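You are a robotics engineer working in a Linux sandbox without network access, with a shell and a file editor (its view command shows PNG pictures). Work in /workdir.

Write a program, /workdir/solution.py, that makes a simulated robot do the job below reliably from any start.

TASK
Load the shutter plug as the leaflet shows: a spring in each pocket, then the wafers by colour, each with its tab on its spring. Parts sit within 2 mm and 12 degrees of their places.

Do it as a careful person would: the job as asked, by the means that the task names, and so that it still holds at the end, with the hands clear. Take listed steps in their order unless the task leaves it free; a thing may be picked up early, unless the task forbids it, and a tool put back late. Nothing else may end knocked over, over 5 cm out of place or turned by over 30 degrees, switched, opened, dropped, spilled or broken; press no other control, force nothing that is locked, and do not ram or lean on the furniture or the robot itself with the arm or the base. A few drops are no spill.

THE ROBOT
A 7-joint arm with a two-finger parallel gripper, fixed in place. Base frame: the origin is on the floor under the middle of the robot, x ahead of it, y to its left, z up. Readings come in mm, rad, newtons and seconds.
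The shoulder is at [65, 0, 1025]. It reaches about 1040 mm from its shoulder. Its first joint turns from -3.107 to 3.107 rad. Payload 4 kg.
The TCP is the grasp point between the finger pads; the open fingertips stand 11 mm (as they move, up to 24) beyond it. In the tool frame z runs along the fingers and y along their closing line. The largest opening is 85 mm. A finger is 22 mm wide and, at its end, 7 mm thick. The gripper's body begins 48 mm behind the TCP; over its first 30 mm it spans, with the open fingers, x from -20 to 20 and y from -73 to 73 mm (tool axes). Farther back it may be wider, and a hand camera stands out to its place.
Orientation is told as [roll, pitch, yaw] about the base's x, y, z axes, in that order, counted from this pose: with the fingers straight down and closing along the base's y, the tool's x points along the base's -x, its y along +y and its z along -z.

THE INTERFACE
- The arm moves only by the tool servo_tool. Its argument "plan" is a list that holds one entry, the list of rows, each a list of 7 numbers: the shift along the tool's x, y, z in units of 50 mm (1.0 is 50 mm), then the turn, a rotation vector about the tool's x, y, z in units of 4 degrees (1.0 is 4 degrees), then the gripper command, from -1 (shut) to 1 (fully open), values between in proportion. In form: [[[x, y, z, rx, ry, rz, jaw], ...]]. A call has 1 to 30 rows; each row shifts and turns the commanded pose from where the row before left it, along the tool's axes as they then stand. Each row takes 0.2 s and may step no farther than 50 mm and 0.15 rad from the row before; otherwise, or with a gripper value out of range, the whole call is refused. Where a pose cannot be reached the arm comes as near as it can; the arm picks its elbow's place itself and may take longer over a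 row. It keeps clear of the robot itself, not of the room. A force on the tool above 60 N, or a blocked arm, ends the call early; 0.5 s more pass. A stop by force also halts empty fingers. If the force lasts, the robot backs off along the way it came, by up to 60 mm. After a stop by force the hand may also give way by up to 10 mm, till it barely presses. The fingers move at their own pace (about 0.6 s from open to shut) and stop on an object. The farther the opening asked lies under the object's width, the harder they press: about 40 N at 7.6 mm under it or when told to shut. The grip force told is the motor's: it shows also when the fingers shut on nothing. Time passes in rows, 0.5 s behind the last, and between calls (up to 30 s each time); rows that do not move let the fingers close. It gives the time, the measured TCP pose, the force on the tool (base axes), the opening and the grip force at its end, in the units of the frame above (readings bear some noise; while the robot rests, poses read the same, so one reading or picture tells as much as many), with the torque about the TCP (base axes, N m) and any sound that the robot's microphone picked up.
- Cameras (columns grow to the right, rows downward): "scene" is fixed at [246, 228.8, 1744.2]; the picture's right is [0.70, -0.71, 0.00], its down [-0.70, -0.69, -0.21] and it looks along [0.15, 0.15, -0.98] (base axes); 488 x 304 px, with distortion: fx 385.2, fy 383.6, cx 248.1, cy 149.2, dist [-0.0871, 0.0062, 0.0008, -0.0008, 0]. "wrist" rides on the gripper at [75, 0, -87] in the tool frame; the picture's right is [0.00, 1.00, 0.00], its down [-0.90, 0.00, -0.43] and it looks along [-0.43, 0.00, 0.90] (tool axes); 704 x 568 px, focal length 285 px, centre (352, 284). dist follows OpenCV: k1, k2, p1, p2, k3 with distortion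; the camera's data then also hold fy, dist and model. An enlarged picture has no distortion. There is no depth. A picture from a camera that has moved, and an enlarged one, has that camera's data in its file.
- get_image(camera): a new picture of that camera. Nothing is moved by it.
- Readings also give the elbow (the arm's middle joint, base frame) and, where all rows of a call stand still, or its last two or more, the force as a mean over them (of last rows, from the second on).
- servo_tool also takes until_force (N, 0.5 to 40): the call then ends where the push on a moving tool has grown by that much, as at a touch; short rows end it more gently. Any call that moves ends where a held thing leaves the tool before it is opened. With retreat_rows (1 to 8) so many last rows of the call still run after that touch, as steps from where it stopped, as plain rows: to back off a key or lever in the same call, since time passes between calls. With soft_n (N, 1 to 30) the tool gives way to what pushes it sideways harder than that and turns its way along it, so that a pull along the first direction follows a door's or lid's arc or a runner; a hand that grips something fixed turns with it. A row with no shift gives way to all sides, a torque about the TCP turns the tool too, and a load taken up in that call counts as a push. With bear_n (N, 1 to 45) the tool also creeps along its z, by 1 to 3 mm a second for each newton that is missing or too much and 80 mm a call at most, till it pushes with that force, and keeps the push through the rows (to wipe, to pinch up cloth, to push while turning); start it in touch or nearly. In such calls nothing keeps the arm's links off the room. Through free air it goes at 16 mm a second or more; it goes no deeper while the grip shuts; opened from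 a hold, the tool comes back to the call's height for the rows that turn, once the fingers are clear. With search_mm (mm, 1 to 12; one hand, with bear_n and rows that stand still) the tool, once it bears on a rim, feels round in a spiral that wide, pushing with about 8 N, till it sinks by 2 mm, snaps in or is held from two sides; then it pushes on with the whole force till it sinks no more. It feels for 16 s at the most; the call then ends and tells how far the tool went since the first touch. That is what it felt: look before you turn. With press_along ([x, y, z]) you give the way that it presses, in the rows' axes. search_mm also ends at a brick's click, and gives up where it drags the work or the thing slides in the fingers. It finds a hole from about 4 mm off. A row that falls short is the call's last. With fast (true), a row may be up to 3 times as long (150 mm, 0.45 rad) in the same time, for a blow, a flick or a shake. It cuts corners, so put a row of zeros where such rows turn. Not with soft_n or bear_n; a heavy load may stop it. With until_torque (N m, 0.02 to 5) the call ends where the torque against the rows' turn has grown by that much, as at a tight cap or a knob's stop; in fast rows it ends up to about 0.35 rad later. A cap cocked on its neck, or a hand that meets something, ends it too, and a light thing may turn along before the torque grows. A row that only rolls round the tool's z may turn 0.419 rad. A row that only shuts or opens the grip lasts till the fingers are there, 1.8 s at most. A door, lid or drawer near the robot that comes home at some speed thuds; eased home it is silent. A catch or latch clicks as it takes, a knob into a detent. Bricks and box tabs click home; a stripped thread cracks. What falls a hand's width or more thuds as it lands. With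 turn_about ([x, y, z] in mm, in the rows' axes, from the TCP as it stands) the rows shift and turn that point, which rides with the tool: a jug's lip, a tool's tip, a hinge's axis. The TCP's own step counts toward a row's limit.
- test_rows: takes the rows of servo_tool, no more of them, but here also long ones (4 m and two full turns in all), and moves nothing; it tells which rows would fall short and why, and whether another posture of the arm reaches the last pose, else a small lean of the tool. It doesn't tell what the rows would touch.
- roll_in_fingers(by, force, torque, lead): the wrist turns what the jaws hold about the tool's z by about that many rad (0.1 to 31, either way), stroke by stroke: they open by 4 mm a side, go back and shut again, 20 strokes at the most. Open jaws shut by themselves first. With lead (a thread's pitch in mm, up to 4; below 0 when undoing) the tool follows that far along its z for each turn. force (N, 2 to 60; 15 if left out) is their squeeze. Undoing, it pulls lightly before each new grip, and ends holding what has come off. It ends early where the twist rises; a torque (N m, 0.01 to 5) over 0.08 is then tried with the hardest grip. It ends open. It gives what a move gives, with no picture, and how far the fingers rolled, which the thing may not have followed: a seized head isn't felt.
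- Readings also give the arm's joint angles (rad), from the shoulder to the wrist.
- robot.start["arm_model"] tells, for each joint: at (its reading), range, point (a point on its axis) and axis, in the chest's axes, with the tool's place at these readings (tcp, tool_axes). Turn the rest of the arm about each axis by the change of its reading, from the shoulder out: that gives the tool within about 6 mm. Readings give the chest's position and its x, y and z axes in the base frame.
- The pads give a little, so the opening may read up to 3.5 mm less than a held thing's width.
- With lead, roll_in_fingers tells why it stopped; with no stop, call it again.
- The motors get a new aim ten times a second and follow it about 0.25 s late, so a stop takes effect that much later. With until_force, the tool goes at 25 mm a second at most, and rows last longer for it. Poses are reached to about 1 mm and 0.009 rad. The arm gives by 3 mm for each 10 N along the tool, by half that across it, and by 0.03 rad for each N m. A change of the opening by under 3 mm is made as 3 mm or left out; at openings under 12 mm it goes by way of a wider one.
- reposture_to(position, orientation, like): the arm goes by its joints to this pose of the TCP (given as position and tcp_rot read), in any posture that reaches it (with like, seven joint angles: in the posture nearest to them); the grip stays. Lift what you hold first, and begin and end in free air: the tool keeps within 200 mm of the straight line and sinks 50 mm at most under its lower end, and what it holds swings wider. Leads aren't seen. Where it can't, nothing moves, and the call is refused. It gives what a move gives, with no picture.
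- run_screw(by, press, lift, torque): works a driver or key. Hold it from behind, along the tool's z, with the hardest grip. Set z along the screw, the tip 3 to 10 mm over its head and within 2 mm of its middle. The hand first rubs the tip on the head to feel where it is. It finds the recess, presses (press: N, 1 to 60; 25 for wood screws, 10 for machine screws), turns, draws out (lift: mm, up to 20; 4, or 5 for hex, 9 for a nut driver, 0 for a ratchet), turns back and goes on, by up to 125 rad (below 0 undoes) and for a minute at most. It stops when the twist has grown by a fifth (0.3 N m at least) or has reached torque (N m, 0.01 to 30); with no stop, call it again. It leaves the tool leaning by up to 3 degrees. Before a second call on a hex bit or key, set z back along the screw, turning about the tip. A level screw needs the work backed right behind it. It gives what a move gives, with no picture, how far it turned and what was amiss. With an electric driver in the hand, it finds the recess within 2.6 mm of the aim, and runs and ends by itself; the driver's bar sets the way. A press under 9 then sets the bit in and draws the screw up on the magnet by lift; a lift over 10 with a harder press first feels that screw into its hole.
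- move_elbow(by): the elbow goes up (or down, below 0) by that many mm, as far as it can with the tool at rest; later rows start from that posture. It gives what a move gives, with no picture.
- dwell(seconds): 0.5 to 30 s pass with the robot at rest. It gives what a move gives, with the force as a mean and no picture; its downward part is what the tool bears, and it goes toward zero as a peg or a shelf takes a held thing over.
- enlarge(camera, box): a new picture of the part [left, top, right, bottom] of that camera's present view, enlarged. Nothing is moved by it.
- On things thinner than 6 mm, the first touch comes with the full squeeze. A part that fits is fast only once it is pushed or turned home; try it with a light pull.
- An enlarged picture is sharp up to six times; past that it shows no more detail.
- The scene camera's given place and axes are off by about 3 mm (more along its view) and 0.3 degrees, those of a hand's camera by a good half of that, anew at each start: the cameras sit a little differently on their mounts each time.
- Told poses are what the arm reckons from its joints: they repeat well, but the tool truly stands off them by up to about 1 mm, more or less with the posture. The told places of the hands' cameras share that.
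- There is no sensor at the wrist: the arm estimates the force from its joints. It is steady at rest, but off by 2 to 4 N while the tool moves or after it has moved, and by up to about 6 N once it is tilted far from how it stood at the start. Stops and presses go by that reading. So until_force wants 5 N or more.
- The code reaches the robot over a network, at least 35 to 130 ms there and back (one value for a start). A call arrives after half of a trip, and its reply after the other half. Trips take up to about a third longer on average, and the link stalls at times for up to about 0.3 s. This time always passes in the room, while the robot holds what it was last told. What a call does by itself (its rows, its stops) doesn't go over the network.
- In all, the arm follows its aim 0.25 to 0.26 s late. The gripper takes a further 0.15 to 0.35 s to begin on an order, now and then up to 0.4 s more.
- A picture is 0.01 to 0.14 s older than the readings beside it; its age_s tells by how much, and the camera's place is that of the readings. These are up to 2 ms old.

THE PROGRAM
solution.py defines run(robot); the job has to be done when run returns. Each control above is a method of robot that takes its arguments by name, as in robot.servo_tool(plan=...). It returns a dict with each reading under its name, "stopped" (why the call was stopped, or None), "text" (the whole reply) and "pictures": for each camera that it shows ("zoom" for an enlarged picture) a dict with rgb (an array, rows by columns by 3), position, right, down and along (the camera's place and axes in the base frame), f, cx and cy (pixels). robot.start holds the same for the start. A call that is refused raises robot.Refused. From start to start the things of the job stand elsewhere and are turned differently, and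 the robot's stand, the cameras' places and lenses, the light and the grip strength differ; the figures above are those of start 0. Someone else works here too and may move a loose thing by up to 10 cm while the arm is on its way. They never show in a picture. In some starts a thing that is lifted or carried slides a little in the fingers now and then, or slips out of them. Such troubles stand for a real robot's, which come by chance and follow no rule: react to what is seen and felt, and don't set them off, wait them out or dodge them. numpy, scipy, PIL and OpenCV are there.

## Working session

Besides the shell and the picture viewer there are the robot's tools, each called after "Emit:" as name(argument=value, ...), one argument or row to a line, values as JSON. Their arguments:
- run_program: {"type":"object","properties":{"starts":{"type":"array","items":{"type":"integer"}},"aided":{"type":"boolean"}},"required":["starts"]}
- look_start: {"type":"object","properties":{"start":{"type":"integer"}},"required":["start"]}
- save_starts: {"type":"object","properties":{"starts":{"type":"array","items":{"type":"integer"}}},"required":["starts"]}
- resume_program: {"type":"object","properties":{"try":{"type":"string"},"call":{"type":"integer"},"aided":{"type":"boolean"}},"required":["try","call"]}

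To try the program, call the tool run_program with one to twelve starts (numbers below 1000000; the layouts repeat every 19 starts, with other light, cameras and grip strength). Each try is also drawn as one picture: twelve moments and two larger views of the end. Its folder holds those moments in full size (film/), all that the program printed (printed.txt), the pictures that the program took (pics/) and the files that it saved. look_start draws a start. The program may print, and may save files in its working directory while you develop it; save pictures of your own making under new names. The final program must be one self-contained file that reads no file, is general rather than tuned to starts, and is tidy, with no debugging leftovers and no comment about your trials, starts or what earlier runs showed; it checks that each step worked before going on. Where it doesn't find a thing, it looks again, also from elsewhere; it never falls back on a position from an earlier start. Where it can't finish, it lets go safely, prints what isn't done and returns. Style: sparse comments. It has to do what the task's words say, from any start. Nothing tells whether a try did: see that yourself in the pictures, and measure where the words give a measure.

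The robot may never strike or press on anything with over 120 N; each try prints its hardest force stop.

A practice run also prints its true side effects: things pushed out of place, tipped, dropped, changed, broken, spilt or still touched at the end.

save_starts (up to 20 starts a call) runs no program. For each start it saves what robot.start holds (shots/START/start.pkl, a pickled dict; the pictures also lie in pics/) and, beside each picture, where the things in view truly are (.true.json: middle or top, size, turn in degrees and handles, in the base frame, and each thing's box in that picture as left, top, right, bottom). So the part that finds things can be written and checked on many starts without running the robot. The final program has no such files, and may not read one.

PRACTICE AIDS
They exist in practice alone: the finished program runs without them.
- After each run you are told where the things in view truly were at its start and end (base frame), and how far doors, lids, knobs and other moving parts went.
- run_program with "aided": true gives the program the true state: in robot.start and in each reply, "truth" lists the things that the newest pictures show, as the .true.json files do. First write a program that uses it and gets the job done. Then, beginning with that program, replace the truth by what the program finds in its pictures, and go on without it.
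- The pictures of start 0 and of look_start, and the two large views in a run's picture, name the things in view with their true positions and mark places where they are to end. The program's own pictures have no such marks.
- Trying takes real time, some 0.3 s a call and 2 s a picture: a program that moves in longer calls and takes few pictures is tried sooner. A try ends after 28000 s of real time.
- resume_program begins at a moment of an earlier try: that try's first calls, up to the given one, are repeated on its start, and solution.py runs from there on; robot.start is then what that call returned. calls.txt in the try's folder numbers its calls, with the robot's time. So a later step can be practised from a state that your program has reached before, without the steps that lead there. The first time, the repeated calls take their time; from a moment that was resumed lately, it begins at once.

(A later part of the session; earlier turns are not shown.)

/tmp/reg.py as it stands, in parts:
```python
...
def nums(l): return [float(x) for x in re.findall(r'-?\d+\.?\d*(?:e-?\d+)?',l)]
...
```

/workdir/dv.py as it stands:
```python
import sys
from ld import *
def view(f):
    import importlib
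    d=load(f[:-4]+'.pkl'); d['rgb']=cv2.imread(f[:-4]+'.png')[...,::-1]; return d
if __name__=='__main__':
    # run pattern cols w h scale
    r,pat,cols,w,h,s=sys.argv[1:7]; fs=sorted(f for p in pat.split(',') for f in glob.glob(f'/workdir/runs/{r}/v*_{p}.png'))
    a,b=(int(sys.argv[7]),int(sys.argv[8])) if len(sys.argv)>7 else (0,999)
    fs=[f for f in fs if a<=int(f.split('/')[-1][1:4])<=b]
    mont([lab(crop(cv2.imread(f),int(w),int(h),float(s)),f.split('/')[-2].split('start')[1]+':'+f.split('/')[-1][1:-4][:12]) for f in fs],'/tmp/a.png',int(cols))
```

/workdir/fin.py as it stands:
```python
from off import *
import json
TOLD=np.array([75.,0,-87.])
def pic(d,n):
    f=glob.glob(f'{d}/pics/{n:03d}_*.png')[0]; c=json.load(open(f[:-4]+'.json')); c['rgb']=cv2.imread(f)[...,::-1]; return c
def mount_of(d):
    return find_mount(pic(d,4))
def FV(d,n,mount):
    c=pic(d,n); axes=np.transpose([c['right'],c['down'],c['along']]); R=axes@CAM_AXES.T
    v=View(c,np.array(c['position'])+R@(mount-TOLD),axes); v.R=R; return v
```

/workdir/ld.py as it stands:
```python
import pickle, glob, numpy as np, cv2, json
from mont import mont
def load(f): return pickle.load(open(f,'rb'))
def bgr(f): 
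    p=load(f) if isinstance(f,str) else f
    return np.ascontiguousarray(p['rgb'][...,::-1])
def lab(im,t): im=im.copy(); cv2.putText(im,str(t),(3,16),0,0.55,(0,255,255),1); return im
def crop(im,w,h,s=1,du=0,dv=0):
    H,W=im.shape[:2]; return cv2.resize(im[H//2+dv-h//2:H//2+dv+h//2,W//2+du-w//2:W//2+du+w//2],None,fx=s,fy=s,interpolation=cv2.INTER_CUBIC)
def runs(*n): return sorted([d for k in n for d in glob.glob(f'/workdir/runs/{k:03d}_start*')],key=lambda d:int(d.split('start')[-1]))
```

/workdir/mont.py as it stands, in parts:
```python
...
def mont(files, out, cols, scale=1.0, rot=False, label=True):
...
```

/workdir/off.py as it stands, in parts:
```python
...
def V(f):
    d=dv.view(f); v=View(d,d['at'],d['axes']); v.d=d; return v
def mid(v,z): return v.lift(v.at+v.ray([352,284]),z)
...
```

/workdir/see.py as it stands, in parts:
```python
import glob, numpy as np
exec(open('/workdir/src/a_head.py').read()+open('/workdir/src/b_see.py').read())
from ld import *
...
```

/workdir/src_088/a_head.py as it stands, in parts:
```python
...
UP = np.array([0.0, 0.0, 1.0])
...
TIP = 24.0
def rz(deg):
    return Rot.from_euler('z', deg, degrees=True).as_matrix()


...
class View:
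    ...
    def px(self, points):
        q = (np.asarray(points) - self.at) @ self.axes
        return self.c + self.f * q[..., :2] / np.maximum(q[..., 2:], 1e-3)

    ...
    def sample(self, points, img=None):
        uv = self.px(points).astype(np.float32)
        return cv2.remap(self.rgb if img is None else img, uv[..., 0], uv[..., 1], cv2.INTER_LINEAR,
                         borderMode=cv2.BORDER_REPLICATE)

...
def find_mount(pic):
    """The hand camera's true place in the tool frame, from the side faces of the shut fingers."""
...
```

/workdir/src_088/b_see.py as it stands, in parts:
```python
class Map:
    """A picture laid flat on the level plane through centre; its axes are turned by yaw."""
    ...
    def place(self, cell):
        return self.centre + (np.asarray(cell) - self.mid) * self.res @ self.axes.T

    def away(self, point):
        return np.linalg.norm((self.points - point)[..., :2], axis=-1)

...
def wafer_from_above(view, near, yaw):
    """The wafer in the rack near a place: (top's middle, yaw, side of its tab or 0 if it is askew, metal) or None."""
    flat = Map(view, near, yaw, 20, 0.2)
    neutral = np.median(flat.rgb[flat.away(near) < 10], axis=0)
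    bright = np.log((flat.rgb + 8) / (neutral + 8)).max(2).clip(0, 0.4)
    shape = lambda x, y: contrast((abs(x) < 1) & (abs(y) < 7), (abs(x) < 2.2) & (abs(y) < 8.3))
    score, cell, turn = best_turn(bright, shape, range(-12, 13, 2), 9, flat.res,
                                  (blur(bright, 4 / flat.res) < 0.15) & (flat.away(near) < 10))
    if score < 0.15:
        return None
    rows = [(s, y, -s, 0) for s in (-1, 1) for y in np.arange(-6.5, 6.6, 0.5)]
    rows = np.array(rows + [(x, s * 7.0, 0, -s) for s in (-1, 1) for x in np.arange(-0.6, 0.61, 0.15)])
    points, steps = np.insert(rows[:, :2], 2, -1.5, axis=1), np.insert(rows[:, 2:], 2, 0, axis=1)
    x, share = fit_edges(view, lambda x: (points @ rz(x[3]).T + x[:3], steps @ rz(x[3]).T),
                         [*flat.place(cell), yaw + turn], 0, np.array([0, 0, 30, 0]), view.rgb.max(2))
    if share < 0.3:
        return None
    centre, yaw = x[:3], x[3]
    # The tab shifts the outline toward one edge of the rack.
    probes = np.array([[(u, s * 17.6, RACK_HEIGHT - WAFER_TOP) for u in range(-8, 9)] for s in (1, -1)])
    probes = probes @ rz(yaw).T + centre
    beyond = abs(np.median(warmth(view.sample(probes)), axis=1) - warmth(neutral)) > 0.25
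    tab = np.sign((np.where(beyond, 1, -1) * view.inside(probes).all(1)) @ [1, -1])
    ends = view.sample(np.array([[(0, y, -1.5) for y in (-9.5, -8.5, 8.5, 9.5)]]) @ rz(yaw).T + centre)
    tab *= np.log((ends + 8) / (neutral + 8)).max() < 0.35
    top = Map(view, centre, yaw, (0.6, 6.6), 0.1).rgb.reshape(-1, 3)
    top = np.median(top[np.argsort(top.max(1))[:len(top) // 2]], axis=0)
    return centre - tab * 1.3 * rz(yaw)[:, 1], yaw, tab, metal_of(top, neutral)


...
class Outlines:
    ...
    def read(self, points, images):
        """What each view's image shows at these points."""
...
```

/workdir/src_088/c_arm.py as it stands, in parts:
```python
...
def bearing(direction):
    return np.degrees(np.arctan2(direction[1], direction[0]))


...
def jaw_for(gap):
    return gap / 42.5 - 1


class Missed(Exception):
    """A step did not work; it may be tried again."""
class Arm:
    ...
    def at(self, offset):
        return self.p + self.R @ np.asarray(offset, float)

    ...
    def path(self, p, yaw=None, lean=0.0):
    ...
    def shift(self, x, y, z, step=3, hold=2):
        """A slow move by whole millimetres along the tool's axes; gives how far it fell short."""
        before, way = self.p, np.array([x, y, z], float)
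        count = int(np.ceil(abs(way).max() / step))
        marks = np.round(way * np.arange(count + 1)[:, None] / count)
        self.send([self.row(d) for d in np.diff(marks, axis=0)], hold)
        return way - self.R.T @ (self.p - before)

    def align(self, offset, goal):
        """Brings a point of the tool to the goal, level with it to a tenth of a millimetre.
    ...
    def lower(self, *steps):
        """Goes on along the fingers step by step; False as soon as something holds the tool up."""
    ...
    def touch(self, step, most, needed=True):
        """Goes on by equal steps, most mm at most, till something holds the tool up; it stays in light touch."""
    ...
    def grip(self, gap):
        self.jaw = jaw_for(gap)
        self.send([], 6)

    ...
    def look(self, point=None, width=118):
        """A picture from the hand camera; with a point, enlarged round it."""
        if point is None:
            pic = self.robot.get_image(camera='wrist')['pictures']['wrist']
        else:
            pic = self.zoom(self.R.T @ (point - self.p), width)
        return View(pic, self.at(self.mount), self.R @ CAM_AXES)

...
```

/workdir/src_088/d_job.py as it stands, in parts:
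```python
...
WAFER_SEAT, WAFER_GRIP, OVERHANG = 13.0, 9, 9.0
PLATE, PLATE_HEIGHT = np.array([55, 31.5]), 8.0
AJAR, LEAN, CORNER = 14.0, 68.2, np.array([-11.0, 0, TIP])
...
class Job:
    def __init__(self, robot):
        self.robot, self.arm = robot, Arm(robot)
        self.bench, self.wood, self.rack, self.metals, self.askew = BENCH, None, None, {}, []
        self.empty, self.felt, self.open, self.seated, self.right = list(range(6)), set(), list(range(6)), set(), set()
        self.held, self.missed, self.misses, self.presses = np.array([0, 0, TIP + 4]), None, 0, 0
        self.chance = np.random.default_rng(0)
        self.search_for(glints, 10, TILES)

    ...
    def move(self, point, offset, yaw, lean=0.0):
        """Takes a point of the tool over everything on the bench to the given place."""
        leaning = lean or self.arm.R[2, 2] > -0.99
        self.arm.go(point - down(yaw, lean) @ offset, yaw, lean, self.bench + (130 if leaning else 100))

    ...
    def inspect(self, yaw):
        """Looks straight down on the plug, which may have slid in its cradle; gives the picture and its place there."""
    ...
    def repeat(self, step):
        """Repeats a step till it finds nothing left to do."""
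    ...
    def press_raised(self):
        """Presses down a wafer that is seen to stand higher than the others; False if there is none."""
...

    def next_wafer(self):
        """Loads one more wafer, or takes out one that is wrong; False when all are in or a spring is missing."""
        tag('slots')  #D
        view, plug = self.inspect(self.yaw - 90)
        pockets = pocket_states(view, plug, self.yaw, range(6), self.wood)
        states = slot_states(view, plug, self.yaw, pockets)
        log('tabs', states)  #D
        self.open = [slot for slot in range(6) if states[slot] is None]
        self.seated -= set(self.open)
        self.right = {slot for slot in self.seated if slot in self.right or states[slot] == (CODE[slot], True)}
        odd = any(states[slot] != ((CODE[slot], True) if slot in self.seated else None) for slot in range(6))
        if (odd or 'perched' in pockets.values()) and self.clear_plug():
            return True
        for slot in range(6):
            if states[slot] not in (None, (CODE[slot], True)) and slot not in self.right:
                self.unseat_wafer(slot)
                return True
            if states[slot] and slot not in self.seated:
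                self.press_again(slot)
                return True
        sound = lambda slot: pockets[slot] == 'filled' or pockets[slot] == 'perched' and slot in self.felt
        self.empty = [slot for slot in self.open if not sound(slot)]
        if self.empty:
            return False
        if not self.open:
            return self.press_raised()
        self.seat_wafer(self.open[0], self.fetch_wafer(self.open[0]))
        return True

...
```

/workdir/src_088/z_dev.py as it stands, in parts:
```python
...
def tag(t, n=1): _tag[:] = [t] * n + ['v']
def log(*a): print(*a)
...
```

View /tmp/m.png

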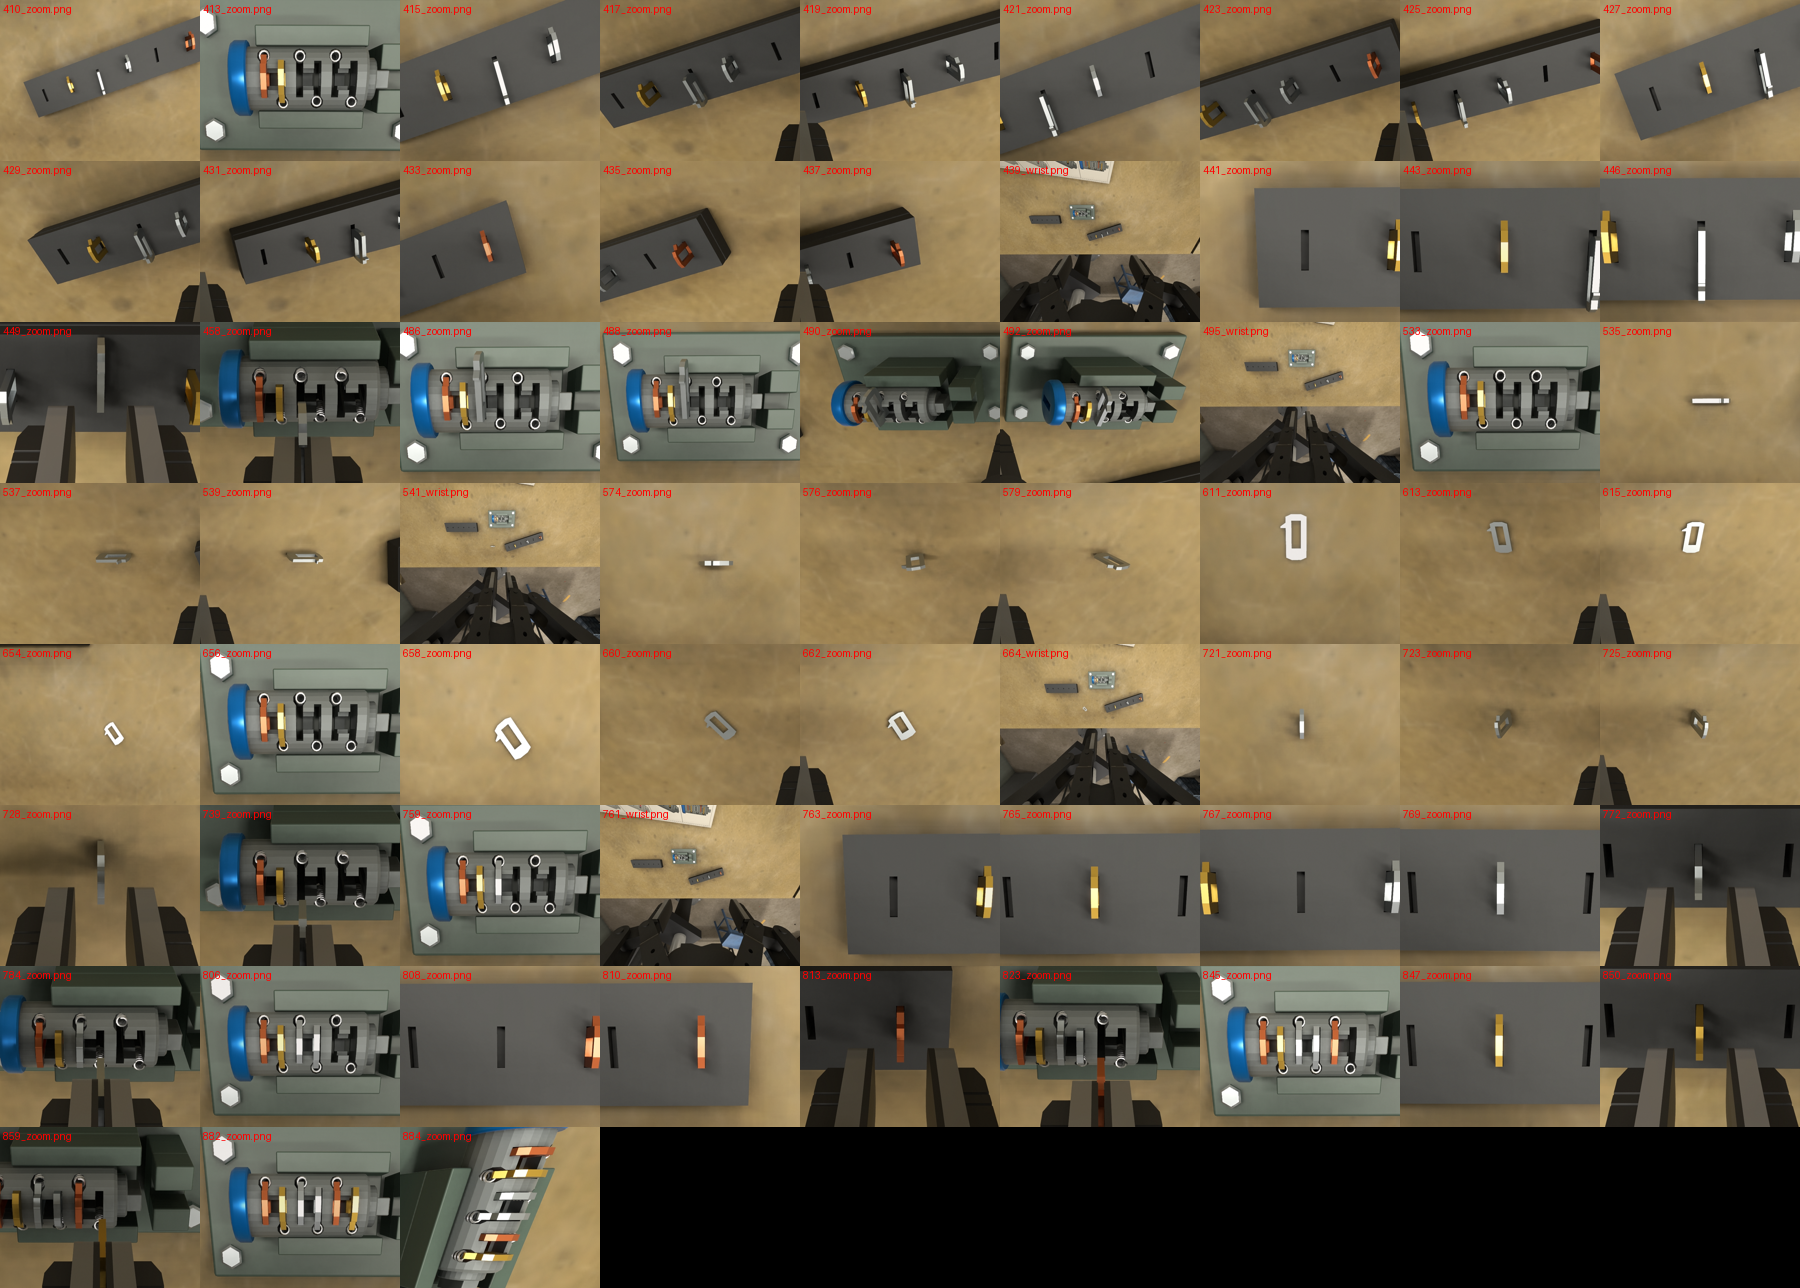

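```bash
cd /workdir && cat > /tmp/t.py <<'E'
import sys; sys.path.insert(0,'/workdir')
from fin import *
import off, mont
d='runs/089_start8021'
m,sh=find_mount(pic(d,7)); print(m,sh)
ims=[]
for n in (443,446):
    v=FV(d,n,m); top=mid(v,774.); yaw=bearing(v.R[:,1])
    for y in (yaw,):
        r=wafer_from_above(v,top,y); print(n,y,r, (r[0]-top)@rz(y))
        im=np.uint8(v.rgb[...,::-1]).copy()
        c=r[0]+r[2]*1.3*rz(r[1])[:,1]
        for yy in (-9.5,-8.5,-7,7,8.5,9.5):
            p=c+rz(r[1])@[0,yy,-1.5]; cv2.circle(im,tuple(map(int,v.px(p))),3,(0,0,255),-1); print(yy,v.sample(p[None,None]))
        ims.append(im)
ims+=[cv2.imread(glob.glob(f'{d}/pics/{n}_*.png')[0]) for n in (417,449,486,533)]
mont.mont(ims,'/tmp/m.png',3,0.85)
E
python3 /tmp/t.py
```

```text
[ 76.36  -1.11 -85.04] 1.0
443 -27.136478128318867 (array([498.58, 235.82, 774.  ]), -26.408192824411145, 1, 'brass') [ 1.34 -2.8   0.  ]
-9.5 [[[81.61 79.61 75.61]]]
-8.5 [[[80.34 78.92 74.92]]]
-7 [[[148.   121.66  69.  ]]]
7 [[[130.5  109.56  67.59]]]
8.5 [[[86.95 85.23 82.19]]]
9.5 [[[86.95 85.31 81.31]]]
446 -26.98273741611826 (array([522.44, 220.56, 774.  ]), -26.01880662515457, -1, 'steel') [ 0.49 -2.84  0.  ]
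-9.5 [[[113.56 112.56 105.21]]]
-8.5 [[[113.42 111.63 101.89]]]
-7 [[[255. 255. 255.]]]
7 [[[152.05 150.89 146.06]]]
8.5 [[[48.99 48.99 46.06]]]
9.5 [[[18.81 18.27 16.24]]]
```

View /tmp/m.png

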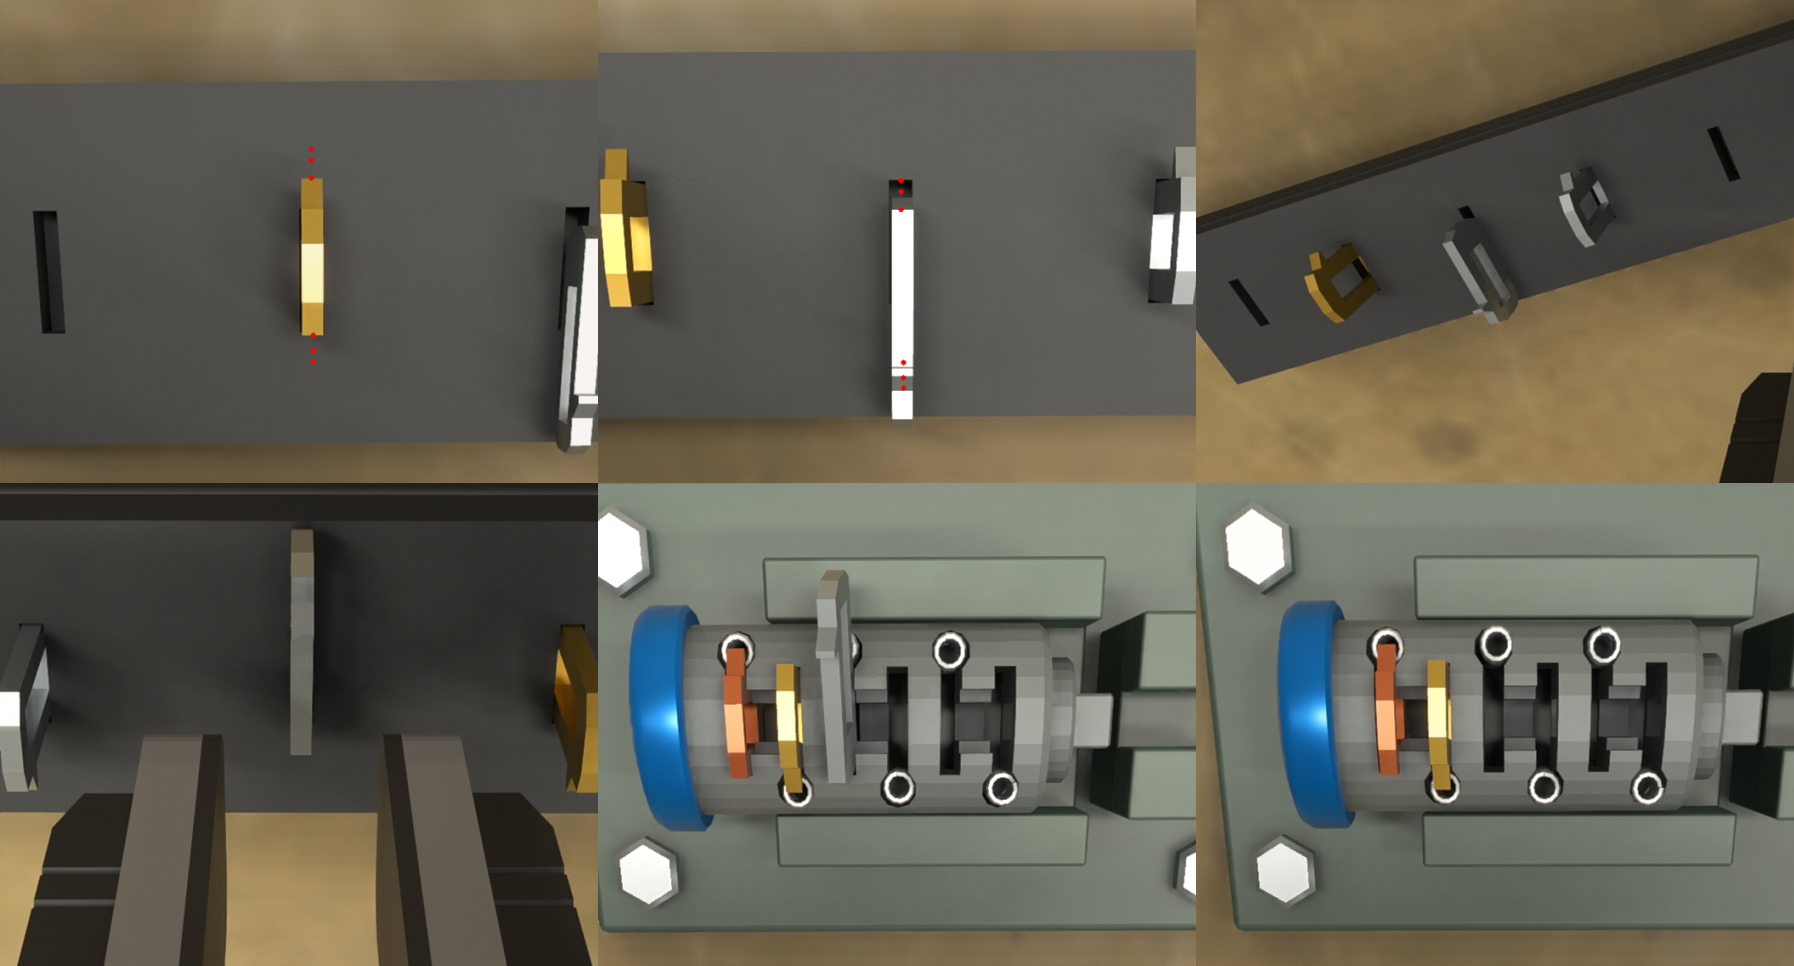

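```bash
cd /workdir && cat > /tmp/t.py <<'E'
import sys; sys.path.insert(0,'/workdir')
from fin import *
from multiprocessing import Pool
def one(d):
    out=[]
    L=open(d+'/log.txt').read().split('\n')
    for i,l in enumerate(L):
        m=re.search(r'\[(v\d+_wafer) ',l)
        if m and 'array' in L[i+1]:
            n=nums(L[i+1]); top,yaw,tab=np.array(n[1:4]),n[4],n[5]
            v=V(f'{d}/{m.group(1)}.png'); c=top+tab*1.3*rz(yaw)[:,1]
            flat=Map(v,c,yaw,20,.2); neutral=np.median(flat.rgb[flat.away(c)<10],axis=0)
            f=lambda ys: np.log((v.sample(np.array([[(0,s*y,-1.5) for y in ys for s in (-1,1)]])@rz(yaw).T+c)+8)/(neutral+8)).max()
            out.append((d[5:],m.group(1),tab,f((8.5,9.5)),f(np.arange(8.5,12.1,.5))))
    return out
if __name__=='__main__':
    ds=[d for d in sorted(glob.glob('runs/*')) if d[5:8]>='057' and glob.glob(d+'/*_wafer.png')]
    with Pool(2) as p: R=sum(p.map(one,ds),[])
    print(len(R))
    for r in sorted(R,key=lambda r:-r[4])[:14]: print(r[:3],np.array(r[3:]))
E
python3 /tmp/t.py
python3 - <<'E'
def edit(f,*pairs):
    s=open(f).read()
    for a,b in pairs:
        assert s.count(a)==1,(a,s.count(a)); s=s.replace(a,b)
    open(f,'w').write(s)
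edit('/workdir/src/b_see.py',("""    ends = view.sample(np.array([[(0, y, -1.5) for y in (-9.5, -8.5, 8.5, 9.5)]]) @ rz(yaw).T + centre)
""","""    ends = np.array([[(0, s * y, -1.5) for y in np.arange(8.5, 12.1, 0.5)] for s in (1, -1)])
    ends = view.sample(ends @ rz(yaw).T + centre)
"""))
edit('/workdir/src/d_job.py',
("PLATE, PLATE_HEIGHT = np.array([55, 31.5]), 8.0","PLATE, PLATE_HEIGHT, BLUE_END = np.array([55, 31.5]), 8.0, -29.5"),
("self.held, self.missed, self.misses, self.presses = np.array([0, 0, TIP + 4]), None, 0, 0","self.held, self.missed, self.misses, self.presses, self.pushes = np.array([0, 0, TIP + 4]), None, 0, 0, 0"),
("""    def next_wafer(self):""",'''    def push_home(self):
        """Pushes the plug back by its blue end if it has slid along its cradle; False if it has not."""
        arm, way = self.arm, round((self.cradle - self.plug) @ rz(self.yaw)[:, 0])
        log('way', (self.cradle - self.plug) @ rz(self.yaw)[:, 0])  #D
        if way < 2 or self.pushes > 4:
            return False
        self.pushes += 1
        arm.jaw, start = -1.0, self.place(BLUE_END - 4, 0, 0)
        self.move(start + 24 * UP, CORNER, self.yaw)
        arm.align(CORNER, start + 18 * UP)
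        if not arm.lower(6, 6, 6):
            raise Missed('something is in the way of the fingers')
        tag('push'); arm.look(self.place(0, 0, 10), 160)  #D
        arm.touch((-1, 0, 0), way + 4, False)
        log('pushed', (arm.at(CORNER) - self.cradle) @ rz(self.yaw), arm.reply['contact_force'])  #D
        arm.shift(3, 0, 0)
        arm.shift(0, 0, -25, 5, 0)
        return True

    def next_wafer(self):'''),
("""        if not self.open:
            return self.press_raised()
""","""        if self.push_home():
            return True
        if not self.open:
            return self.press_raised()
"""))
E
cat > src/x_slide.py <<'E'


def work(self):
    a = self.arm
    self.repeat(self.get_bearings)
    for d, yaw in ((2, 0), (4, -90), (8, -90)):
        a.jaw = jaw_for(36)
        self.move(self.place(-26, 0, 25), [-8, 0, TIP], self.yaw)
        a.align([-8, 0, TIP], self.place(-26, 0, 16))
        a.shift(0, 0, 18); a.grip(24.5); log('ring', a.gap)
        a.shift(d, 0, 0, 1); a.grip(36); a.shift(0, 0, -25, 5)
        for _ in range(3):
            tag('slots'); self.inspect(self.yaw - 90)
            if not self.push_home(): break
        self.pushes = 0
Job.work = work
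E
./build.sh src/x_slide.py
```

```text
573
('078_start168', 'v048_wafer', 1.0) [0.21 0.26]
('078_start168', 'v044_wafer', 1.0) [0.19 0.24]
('080_start4006', 'v047_wafer', 1.0) [0.19 0.23]
('086_start6002', 'v043_wafer', 1.0) [0.13 0.23]
('078_start168', 'v140_wafer', 1.0) [0.23 0.23]
('078_start168', 'v047_wafer', 1.0) [0.17 0.23]
('078_start168', 'v128_wafer', 1.0) [0.22 0.22]
('078_start168', 'v046_wafer', 1.0) [0.17 0.22]
('057_start165', 'v037_wafer', 1.0) [0.2  0.22]
('078_start168', 'v116_wafer', 1.0) [0.22 0.22]
('080_start4006', 'v078_wafer', 1.0) [0.17 0.22]
('057_start160', 'v096_wafer', 1.0) [0.17 0.21]
('080_start4006', 'v046_wafer', 1.0) [0.17 0.21]
('080_start4006', 'v044_wafer', 1.0) [0.2  0.21]
1956 solution.py
```

Emit:
run_program(
  starts=[8021,8023,8012,8017],
)

```text
start 8021: the program ran to its end; ended at 208 s after 124 calls; force stops 0; side effects: none; picture: runs/090_start8021/film.png
truly, at the start (base frame, mm): copper wafer middle [599.0, 186.0, 763.0], turned -27.0 degrees; steel wafer middle [549.0, 212.0, 763.0], turned -27.0 degrees; wafer spring middle [378.0, 398.0, 746.0], turned 144.0 degrees; wafer spring middle [410.0, 373.0, 746.0], turned -41.0 degrees; copper wafer middle [574.0, 199.0, 763.0], turned -27.0 degrees; brass wafer middle [474.0, 249.0, 763.0], turned -27.0 degrees; wafer holder middle [536.0, 217.0, 749.0], turned -27.0 degrees
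truly, at the end (base frame, mm): copper wafer middle [599.0, 186.0, 763.0], turned -27.0 degrees; brass wafer middle [499.0, 237.0, 763.0], turned -27.0 degrees; steel wafer middle [549.0, 212.0, 763.0], turned -27.0 degrees; steel wafer middle [524.0, 224.0, 763.0], turned -27.0 degrees; copper wafer middle [574.0, 199.0, 763.0], turned -27.0 degrees; brass wafer middle [474.0, 249.0, 763.0], turned -27.0 degrees; shutter plug middle [530.0, 354.0, 776.0], turned -45.0 degrees; wafer holder middle [536.0, 217.0, 749.0], turned -27.0 degrees; spring holder middle [389.0, 453.0, 750.0], turned -45.0 degrees; leaflet middle [634.0, 573.0, 873.0], turned -52.0 degrees

start 8023: the program ran to its end; ended at 220 s after 124 calls; force stops 0; side effects: none; picture: runs/090_start8023/film.png
truly, at the start (base frame, mm): copper wafer middle [696.0, 278.0, 763.0], turned -23.0 degrees; brass wafer middle [593.0, 322.0, 763.0], turned -23.0 degrees; steel wafer middle [645.0, 300.0, 763.0], turned -23.0 degrees; steel wafer middle [619.0, 311.0, 763.0], turned -23.0 degrees; copper wafer middle [671.0, 289.0, 763.0], turned -23.0 degrees; brass wafer middle [568.0, 333.0, 763.0], turned -23.0 degrees; spring holder middle [424.0, 559.0, 750.0], turned -45.0 degrees; shutter plug middle [566.0, 460.0, 776.0], turned -45.0 degrees
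truly, at the end (base frame, mm): copper wafer middle [696.0, 278.0, 763.0], turned -23.0 degrees; brass wafer middle [593.0, 322.0, 763.0], turned -23.0 degrees; wafer spring middle [478.0, 631.0, 746.0], turned 155.0 degrees; steel wafer middle [645.0, 300.0, 763.0], turned -23.0 degrees; steel wafer middle [619.0, 311.0, 763.0], turned -23.0 degrees; copper wafer middle [671.0, 289.0, 763.0], turned -23.0 degrees; brass wafer middle [568.0, 333.0, 763.0], turned -23.0 degrees; shutter plug middle [566.0, 460.0, 776.0], turned -45.0 degrees; spring holder middle [424.0, 559.0, 750.0], turned -45.0 degrees; wafer holder middle [632.0, 305.0, 749.0], turned -23.0 degrees; leaflet middle [748.0, 660.0, 873.0], turned -43.0 degrees

start 8012: the program ran to its end; ended at 200 s after 118 calls; force stops 0; side effects: none; picture: runs/090_start8012/film.png
truly, at the start (base frame, mm): steel wafer middle [572.0, 236.0, 763.0], turned -76.0 degrees; spring holder middle [283.0, 488.0, 750.0], turned -45.0 degrees; shutter plug middle [424.0, 389.0, 776.0], turned -45.0 degrees
truly, at the end (base frame, mm): copper wafer middle [585.0, 181.0, 763.0], turned -76.0 degrees; brass wafer middle [558.0, 290.0, 763.0], turned -76.0 degrees; steel wafer middle [572.0, 236.0, 763.0], turned -76.0 degrees; steel wafer middle [565.0, 263.0, 763.0], turned -76.0 degrees; copper wafer middle [578.0, 208.0, 763.0], turned -76.0 degrees; brass wafer middle [551.0, 317.0, 763.0], turned -76.0 degrees; shutter plug middle [424.0, 389.0, 776.0], turned -45.0 degrees; spring holder middle [283.0, 488.0, 750.0], turned -45.0 degrees; leaflet middle [611.0, 517.0, 873.0], turned -48.0 degrees; wafer holder middle [567.0, 249.0, 749.0], turned -76.0 degrees

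start 8017: the program ran to its end; ended at 184 s after 106 calls; force stops 0; side effects: none; picture: runs/090_start8017/film.png
truly, at the start (base frame, mm): copper wafer middle [569.0, 274.0, 763.0], turned -28.0 degrees; brass wafer middle [470.0, 327.0, 763.0], turned -28.0 degrees; copper wafer middle [544.0, 287.0, 763.0], turned -28.0 degrees; brass wafer middle [445.0, 340.0, 763.0], turned -28.0 degrees; wafer holder middle [506.0, 306.0, 749.0], turned -28.0 degrees; shutter plug middle [460.0, 495.0, 776.0], turned -45.0 degrees
truly, at the end (base frame, mm): copper wafer middle [569.0, 274.0, 763.0], turned -28.0 degrees; brass wafer middle [470.0, 327.0, 763.0], turned -28.0 degrees; steel wafer middle [519.0, 301.0, 763.0], turned -28.0 degrees; steel wafer middle [495.0, 314.0, 763.0], turned -28.0 degrees; copper wafer middle [544.0, 287.0, 763.0], turned -28.0 degrees; wafer spring middle [343.0, 494.0, 746.0], turned -37.0 degrees; brass wafer middle [445.0, 340.0, 763.0], turned -28.0 degrees; shutter plug middle [460.0, 495.0, 776.0], turned -45.0 degrees; spring holder middle [318.0, 594.0, 750.0], turned -45.0 degrees; wafer holder middle [506.0, 306.0, 749.0], turned -28.0 degrees; leaflet middle [706.0, 607.0, 873.0], turned -58.0 degrees
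```

```bash
cd /workdir && ls && cat build.sh && for d in runs/090_*; do echo $d; grep -E "way|pushed" $d/log.txt | head -20; cat $d/printed.txt; done
```

```text
__pycache__
build.sh
dv.py
fin.py
final_060.py
final_069.py
final_079.py
final_088.py
fit0.py
ld.py
lib0.py
lib1.py
m.png
mont.py
mounts.pkl
off.py
pics
plot.py
runs
see.py
shots
sm.sh
solution.py
src
src_026
src_033
src_035
src_036
src_039
src_040
src_046
src_051
src_056
src_060
src_069
src_079
src_081
src_086
src_088
start0
sw.sh
t1.py
t2.py
t3.py
t5.py
t6.py
t7.py
t8.py
t9.py
t_cam.py
t_cam2.py
t_ends.py
t_seated.py
t_shine.py
t_stray.py
t_stress.py
t_three.py
#!/bin/bash
cd /workdir
if [ "$1" = final ]; then cat src/a_head.py src/b_see.py src/c_arm.py src/d_job.py | grep -v '#D$' > solution.py
else cat src/a_head.py src/b_see.py src/c_arm.py src/d_job.py $1 src/z_dev.py > solution.py; fi
python3 -m py_compile solution.py && wc -l solution.py
runs/090_start8012
way 1.8
pushed [-28.77  -0.28  -0.18] [-0.8, 0.9, 0.8]
way -0.7000000000000022
way 3.6
pushed [-29.8   -0.34   0.63] [-0.8, 0.1, -0.2]
way 0.6000000000000134
way 8.700000000000033
pushed [-29.57   0.06  -0.19] [-1.2, 0.2, -0.2]
way 0.20000000000001786
runs/090_start8017
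way 1.4000000000000101
way 5.700000000000024
pushed [-29.06  -0.02   0.57] [-0.1, 0.9, 0.1]
way -0.4999999999999576
way 7.700000000000055
pushed [-28.92  -0.2    0.27] [-0.6, 1.0, -0.5]
way -0.7999999999999482
runs/090_start8021
way 2.0999999999999903
pushed [-29.47  -0.2   -0.56] [-0.2, 0.6, 0.2]
way -0.10000000000000912
way 3.9000000000000337
pushed [-29.77  -0.51  -0.04] [-0.1, 1.8, -0.5]
way 0.9000000000000419
way 8.799999999999999
pushed [-29.63   0.58   0.19] [0.0, 1.7, -1.4]
way 0.20000000000001825
runs/090_start8023
way 1.8000000000000167
pushed [-28.93   0.21   0.65] [-1.1, 0.6, 0.7]
way -0.29999999999998933
way 3.599999999999993
pushed [-28.55   0.31  -0.44] [-0.9, 1.3, 0.8]
way -0.6999999999999483
way 7.300000000000036
pushed [-29.09   0.39  -0.6 ] [1.6, 0.6, -0.7]
way -0.1999999999999796
```

```bash
cd /workdir && diff -ru src_088 src --exclude='x_*' --exclude='__pycache__'; wc -l src/*.py
```

```text
diff -ru '--exclude=x_*' '--exclude=__pycache__' src_088/b_see.py src/b_see.py
--- src_088/b_see.py	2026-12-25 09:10:59.553450046 +0000
+++ src/b_see.py	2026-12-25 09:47:38.521020978 +0000
@@ -334,7 +334,8 @@
     probes = probes @ rz(yaw).T + centre
     beyond = abs(np.median(warmth(view.sample(probes)), axis=1) - warmth(neutral)) > 0.25
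     tab = np.sign((np.where(beyond, 1, -1) * view.inside(probes).all(1)) @ [1, -1])
-    ends = view.sample(np.array([[(0, y, -1.5) for y in (-9.5, -8.5, 8.5, 9.5)]]) @ rz(yaw).T + centre)
+    ends = np.array([[(0, s * y, -1.5) for y in np.arange(8.5, 12.1, 0.5)] for s in (1, -1)])
+    ends = view.sample(ends @ rz(yaw).T + centre)
     tab *= np.log((ends + 8) / (neutral + 8)).max() < 0.35
     top = Map(view, centre, yaw, (0.6, 6.6), 0.1).rgb.reshape(-1, 3)
     top = np.median(top[np.argsort(top.max(1))[:len(top) // 2]], axis=0)
diff -ru '--exclude=x_*' '--exclude=__pycache__' src_088/d_job.py src/d_job.py
--- src_088/d_job.py	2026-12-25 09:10:59.553425056 +0000
+++ src/d_job.py	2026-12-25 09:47:38.521599259 +0000
@@ -4,7 +4,7 @@
 SPRING_ORDER = (0, 2, 4, 1, 3, 5)
 BENCH, HIGH_LOOK, TILE_LOOK, CLOSE_LOOK = 740.0, 390.0, 250.0, 190.0
 WAFER_SEAT, WAFER_GRIP, OVERHANG = 13.0, 9, 9.0
-PLATE, PLATE_HEIGHT = np.array([55, 31.5]), 8.0
+PLATE, PLATE_HEIGHT, BLUE_END = np.array([55, 31.5]), 8.0, -29.5
 AJAR, LEAN, CORNER = 14.0, 68.2, np.array([-11.0, 0, TIP])
 PAST_MIDDLE, LEAN_BACK = 1.3, -9.0
 TILES = ((-100, 20), (-260, 20), (-260, -100), (-100, -100), (-100, -170), (60, -170), (60, -90), (-260, -170),
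@@ -39,7 +39,7 @@
         self.robot, self.arm = robot, Arm(robot)
         self.bench, self.wood, self.rack, self.metals, self.askew = BENCH, None, None, {}, []
         self.empty, self.felt, self.open, self.seated, self.right = list(range(6)), set(), list(range(6)), set(), set()
-        self.held, self.missed, self.misses, self.presses = np.array([0, 0, TIP + 4]), None, 0, 0
+        self.held, self.missed, self.misses, self.presses, self.pushes = np.array([0, 0, TIP + 4]), None, 0, 0, 0
         self.chance = np.random.default_rng(0)
         self.search_for(glints, 10, TILES)
 
@@ -936,6 +936,25 @@
         self.felt.discard(slot)
         self.pull_wafer(self.seat_of(slot), self.yaw, 5 * side_of(slot))
 
+    def push_home(self):
+        """Pushes the plug back by its blue end if it has slid along its cradle; False if it has not."""
+        arm, way = self.arm, round((self.cradle - self.plug) @ rz(self.yaw)[:, 0])
+        log('way', (self.cradle - self.plug) @ rz(self.yaw)[:, 0])  #D
+        if way < 2 or self.pushes > 4:
+            return False
+        self.pushes += 1
+        arm.jaw, start = -1.0, self.place(BLUE_END - 4, 0, 0)
+        self.move(start + 24 * UP, CORNER, self.yaw)
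+        arm.align(CORNER, start + 18 * UP)
+        if not arm.lower(6, 6, 6):
+            raise Missed('something is in the way of the fingers')
+        tag('push'); arm.look(self.place(0, 0, 10), 160)  #D
+        arm.touch((-1, 0, 0), way + 4, False)
+        log('pushed', (arm.at(CORNER) - self.cradle) @ rz(self.yaw), arm.reply['contact_force'])  #D
+        arm.shift(3, 0, 0)
+        arm.shift(0, 0, -25, 5, 0)
+        return True
+
     def next_wafer(self):
         """Loads one more wafer, or takes out one that is wrong; False when all are in or a spring is missing."""
         tag('slots')  #D
@@ -960,6 +979,8 @@
         self.empty = [slot for slot in self.open if not sound(slot)]
         if self.empty:
             return False
+        if self.push_home():
+            return True
         if not self.open:
             return self.press_raised()
         self.seat_wafer(self.open[0], self.fetch_wafer(self.open[0]))
   166 src/a_head.py
   488 src/b_see.py
   237 src/c_arm.py
  1022 src/d_job.py
    31 src/x_corner.py
    19 src/x_drop.py
    36 src/x_end.py
    55 src/x_foot.py
    30 src/x_grip.py
    40 src/x_ledge.py
    25 src/x_lie.py
    14 src/x_loose.py
    13 src/x_press.py
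    35 src/x_prop.py
    17 src/x_rack.py
    23 src/x_raised.py
    16 src/x_slide.py
    46 src/x_sq.py
    55 src/x_stand.py
    10 src/x_stick.py
     6 src/x_test.py
    27 src/z_dev.py
  2411 total
```

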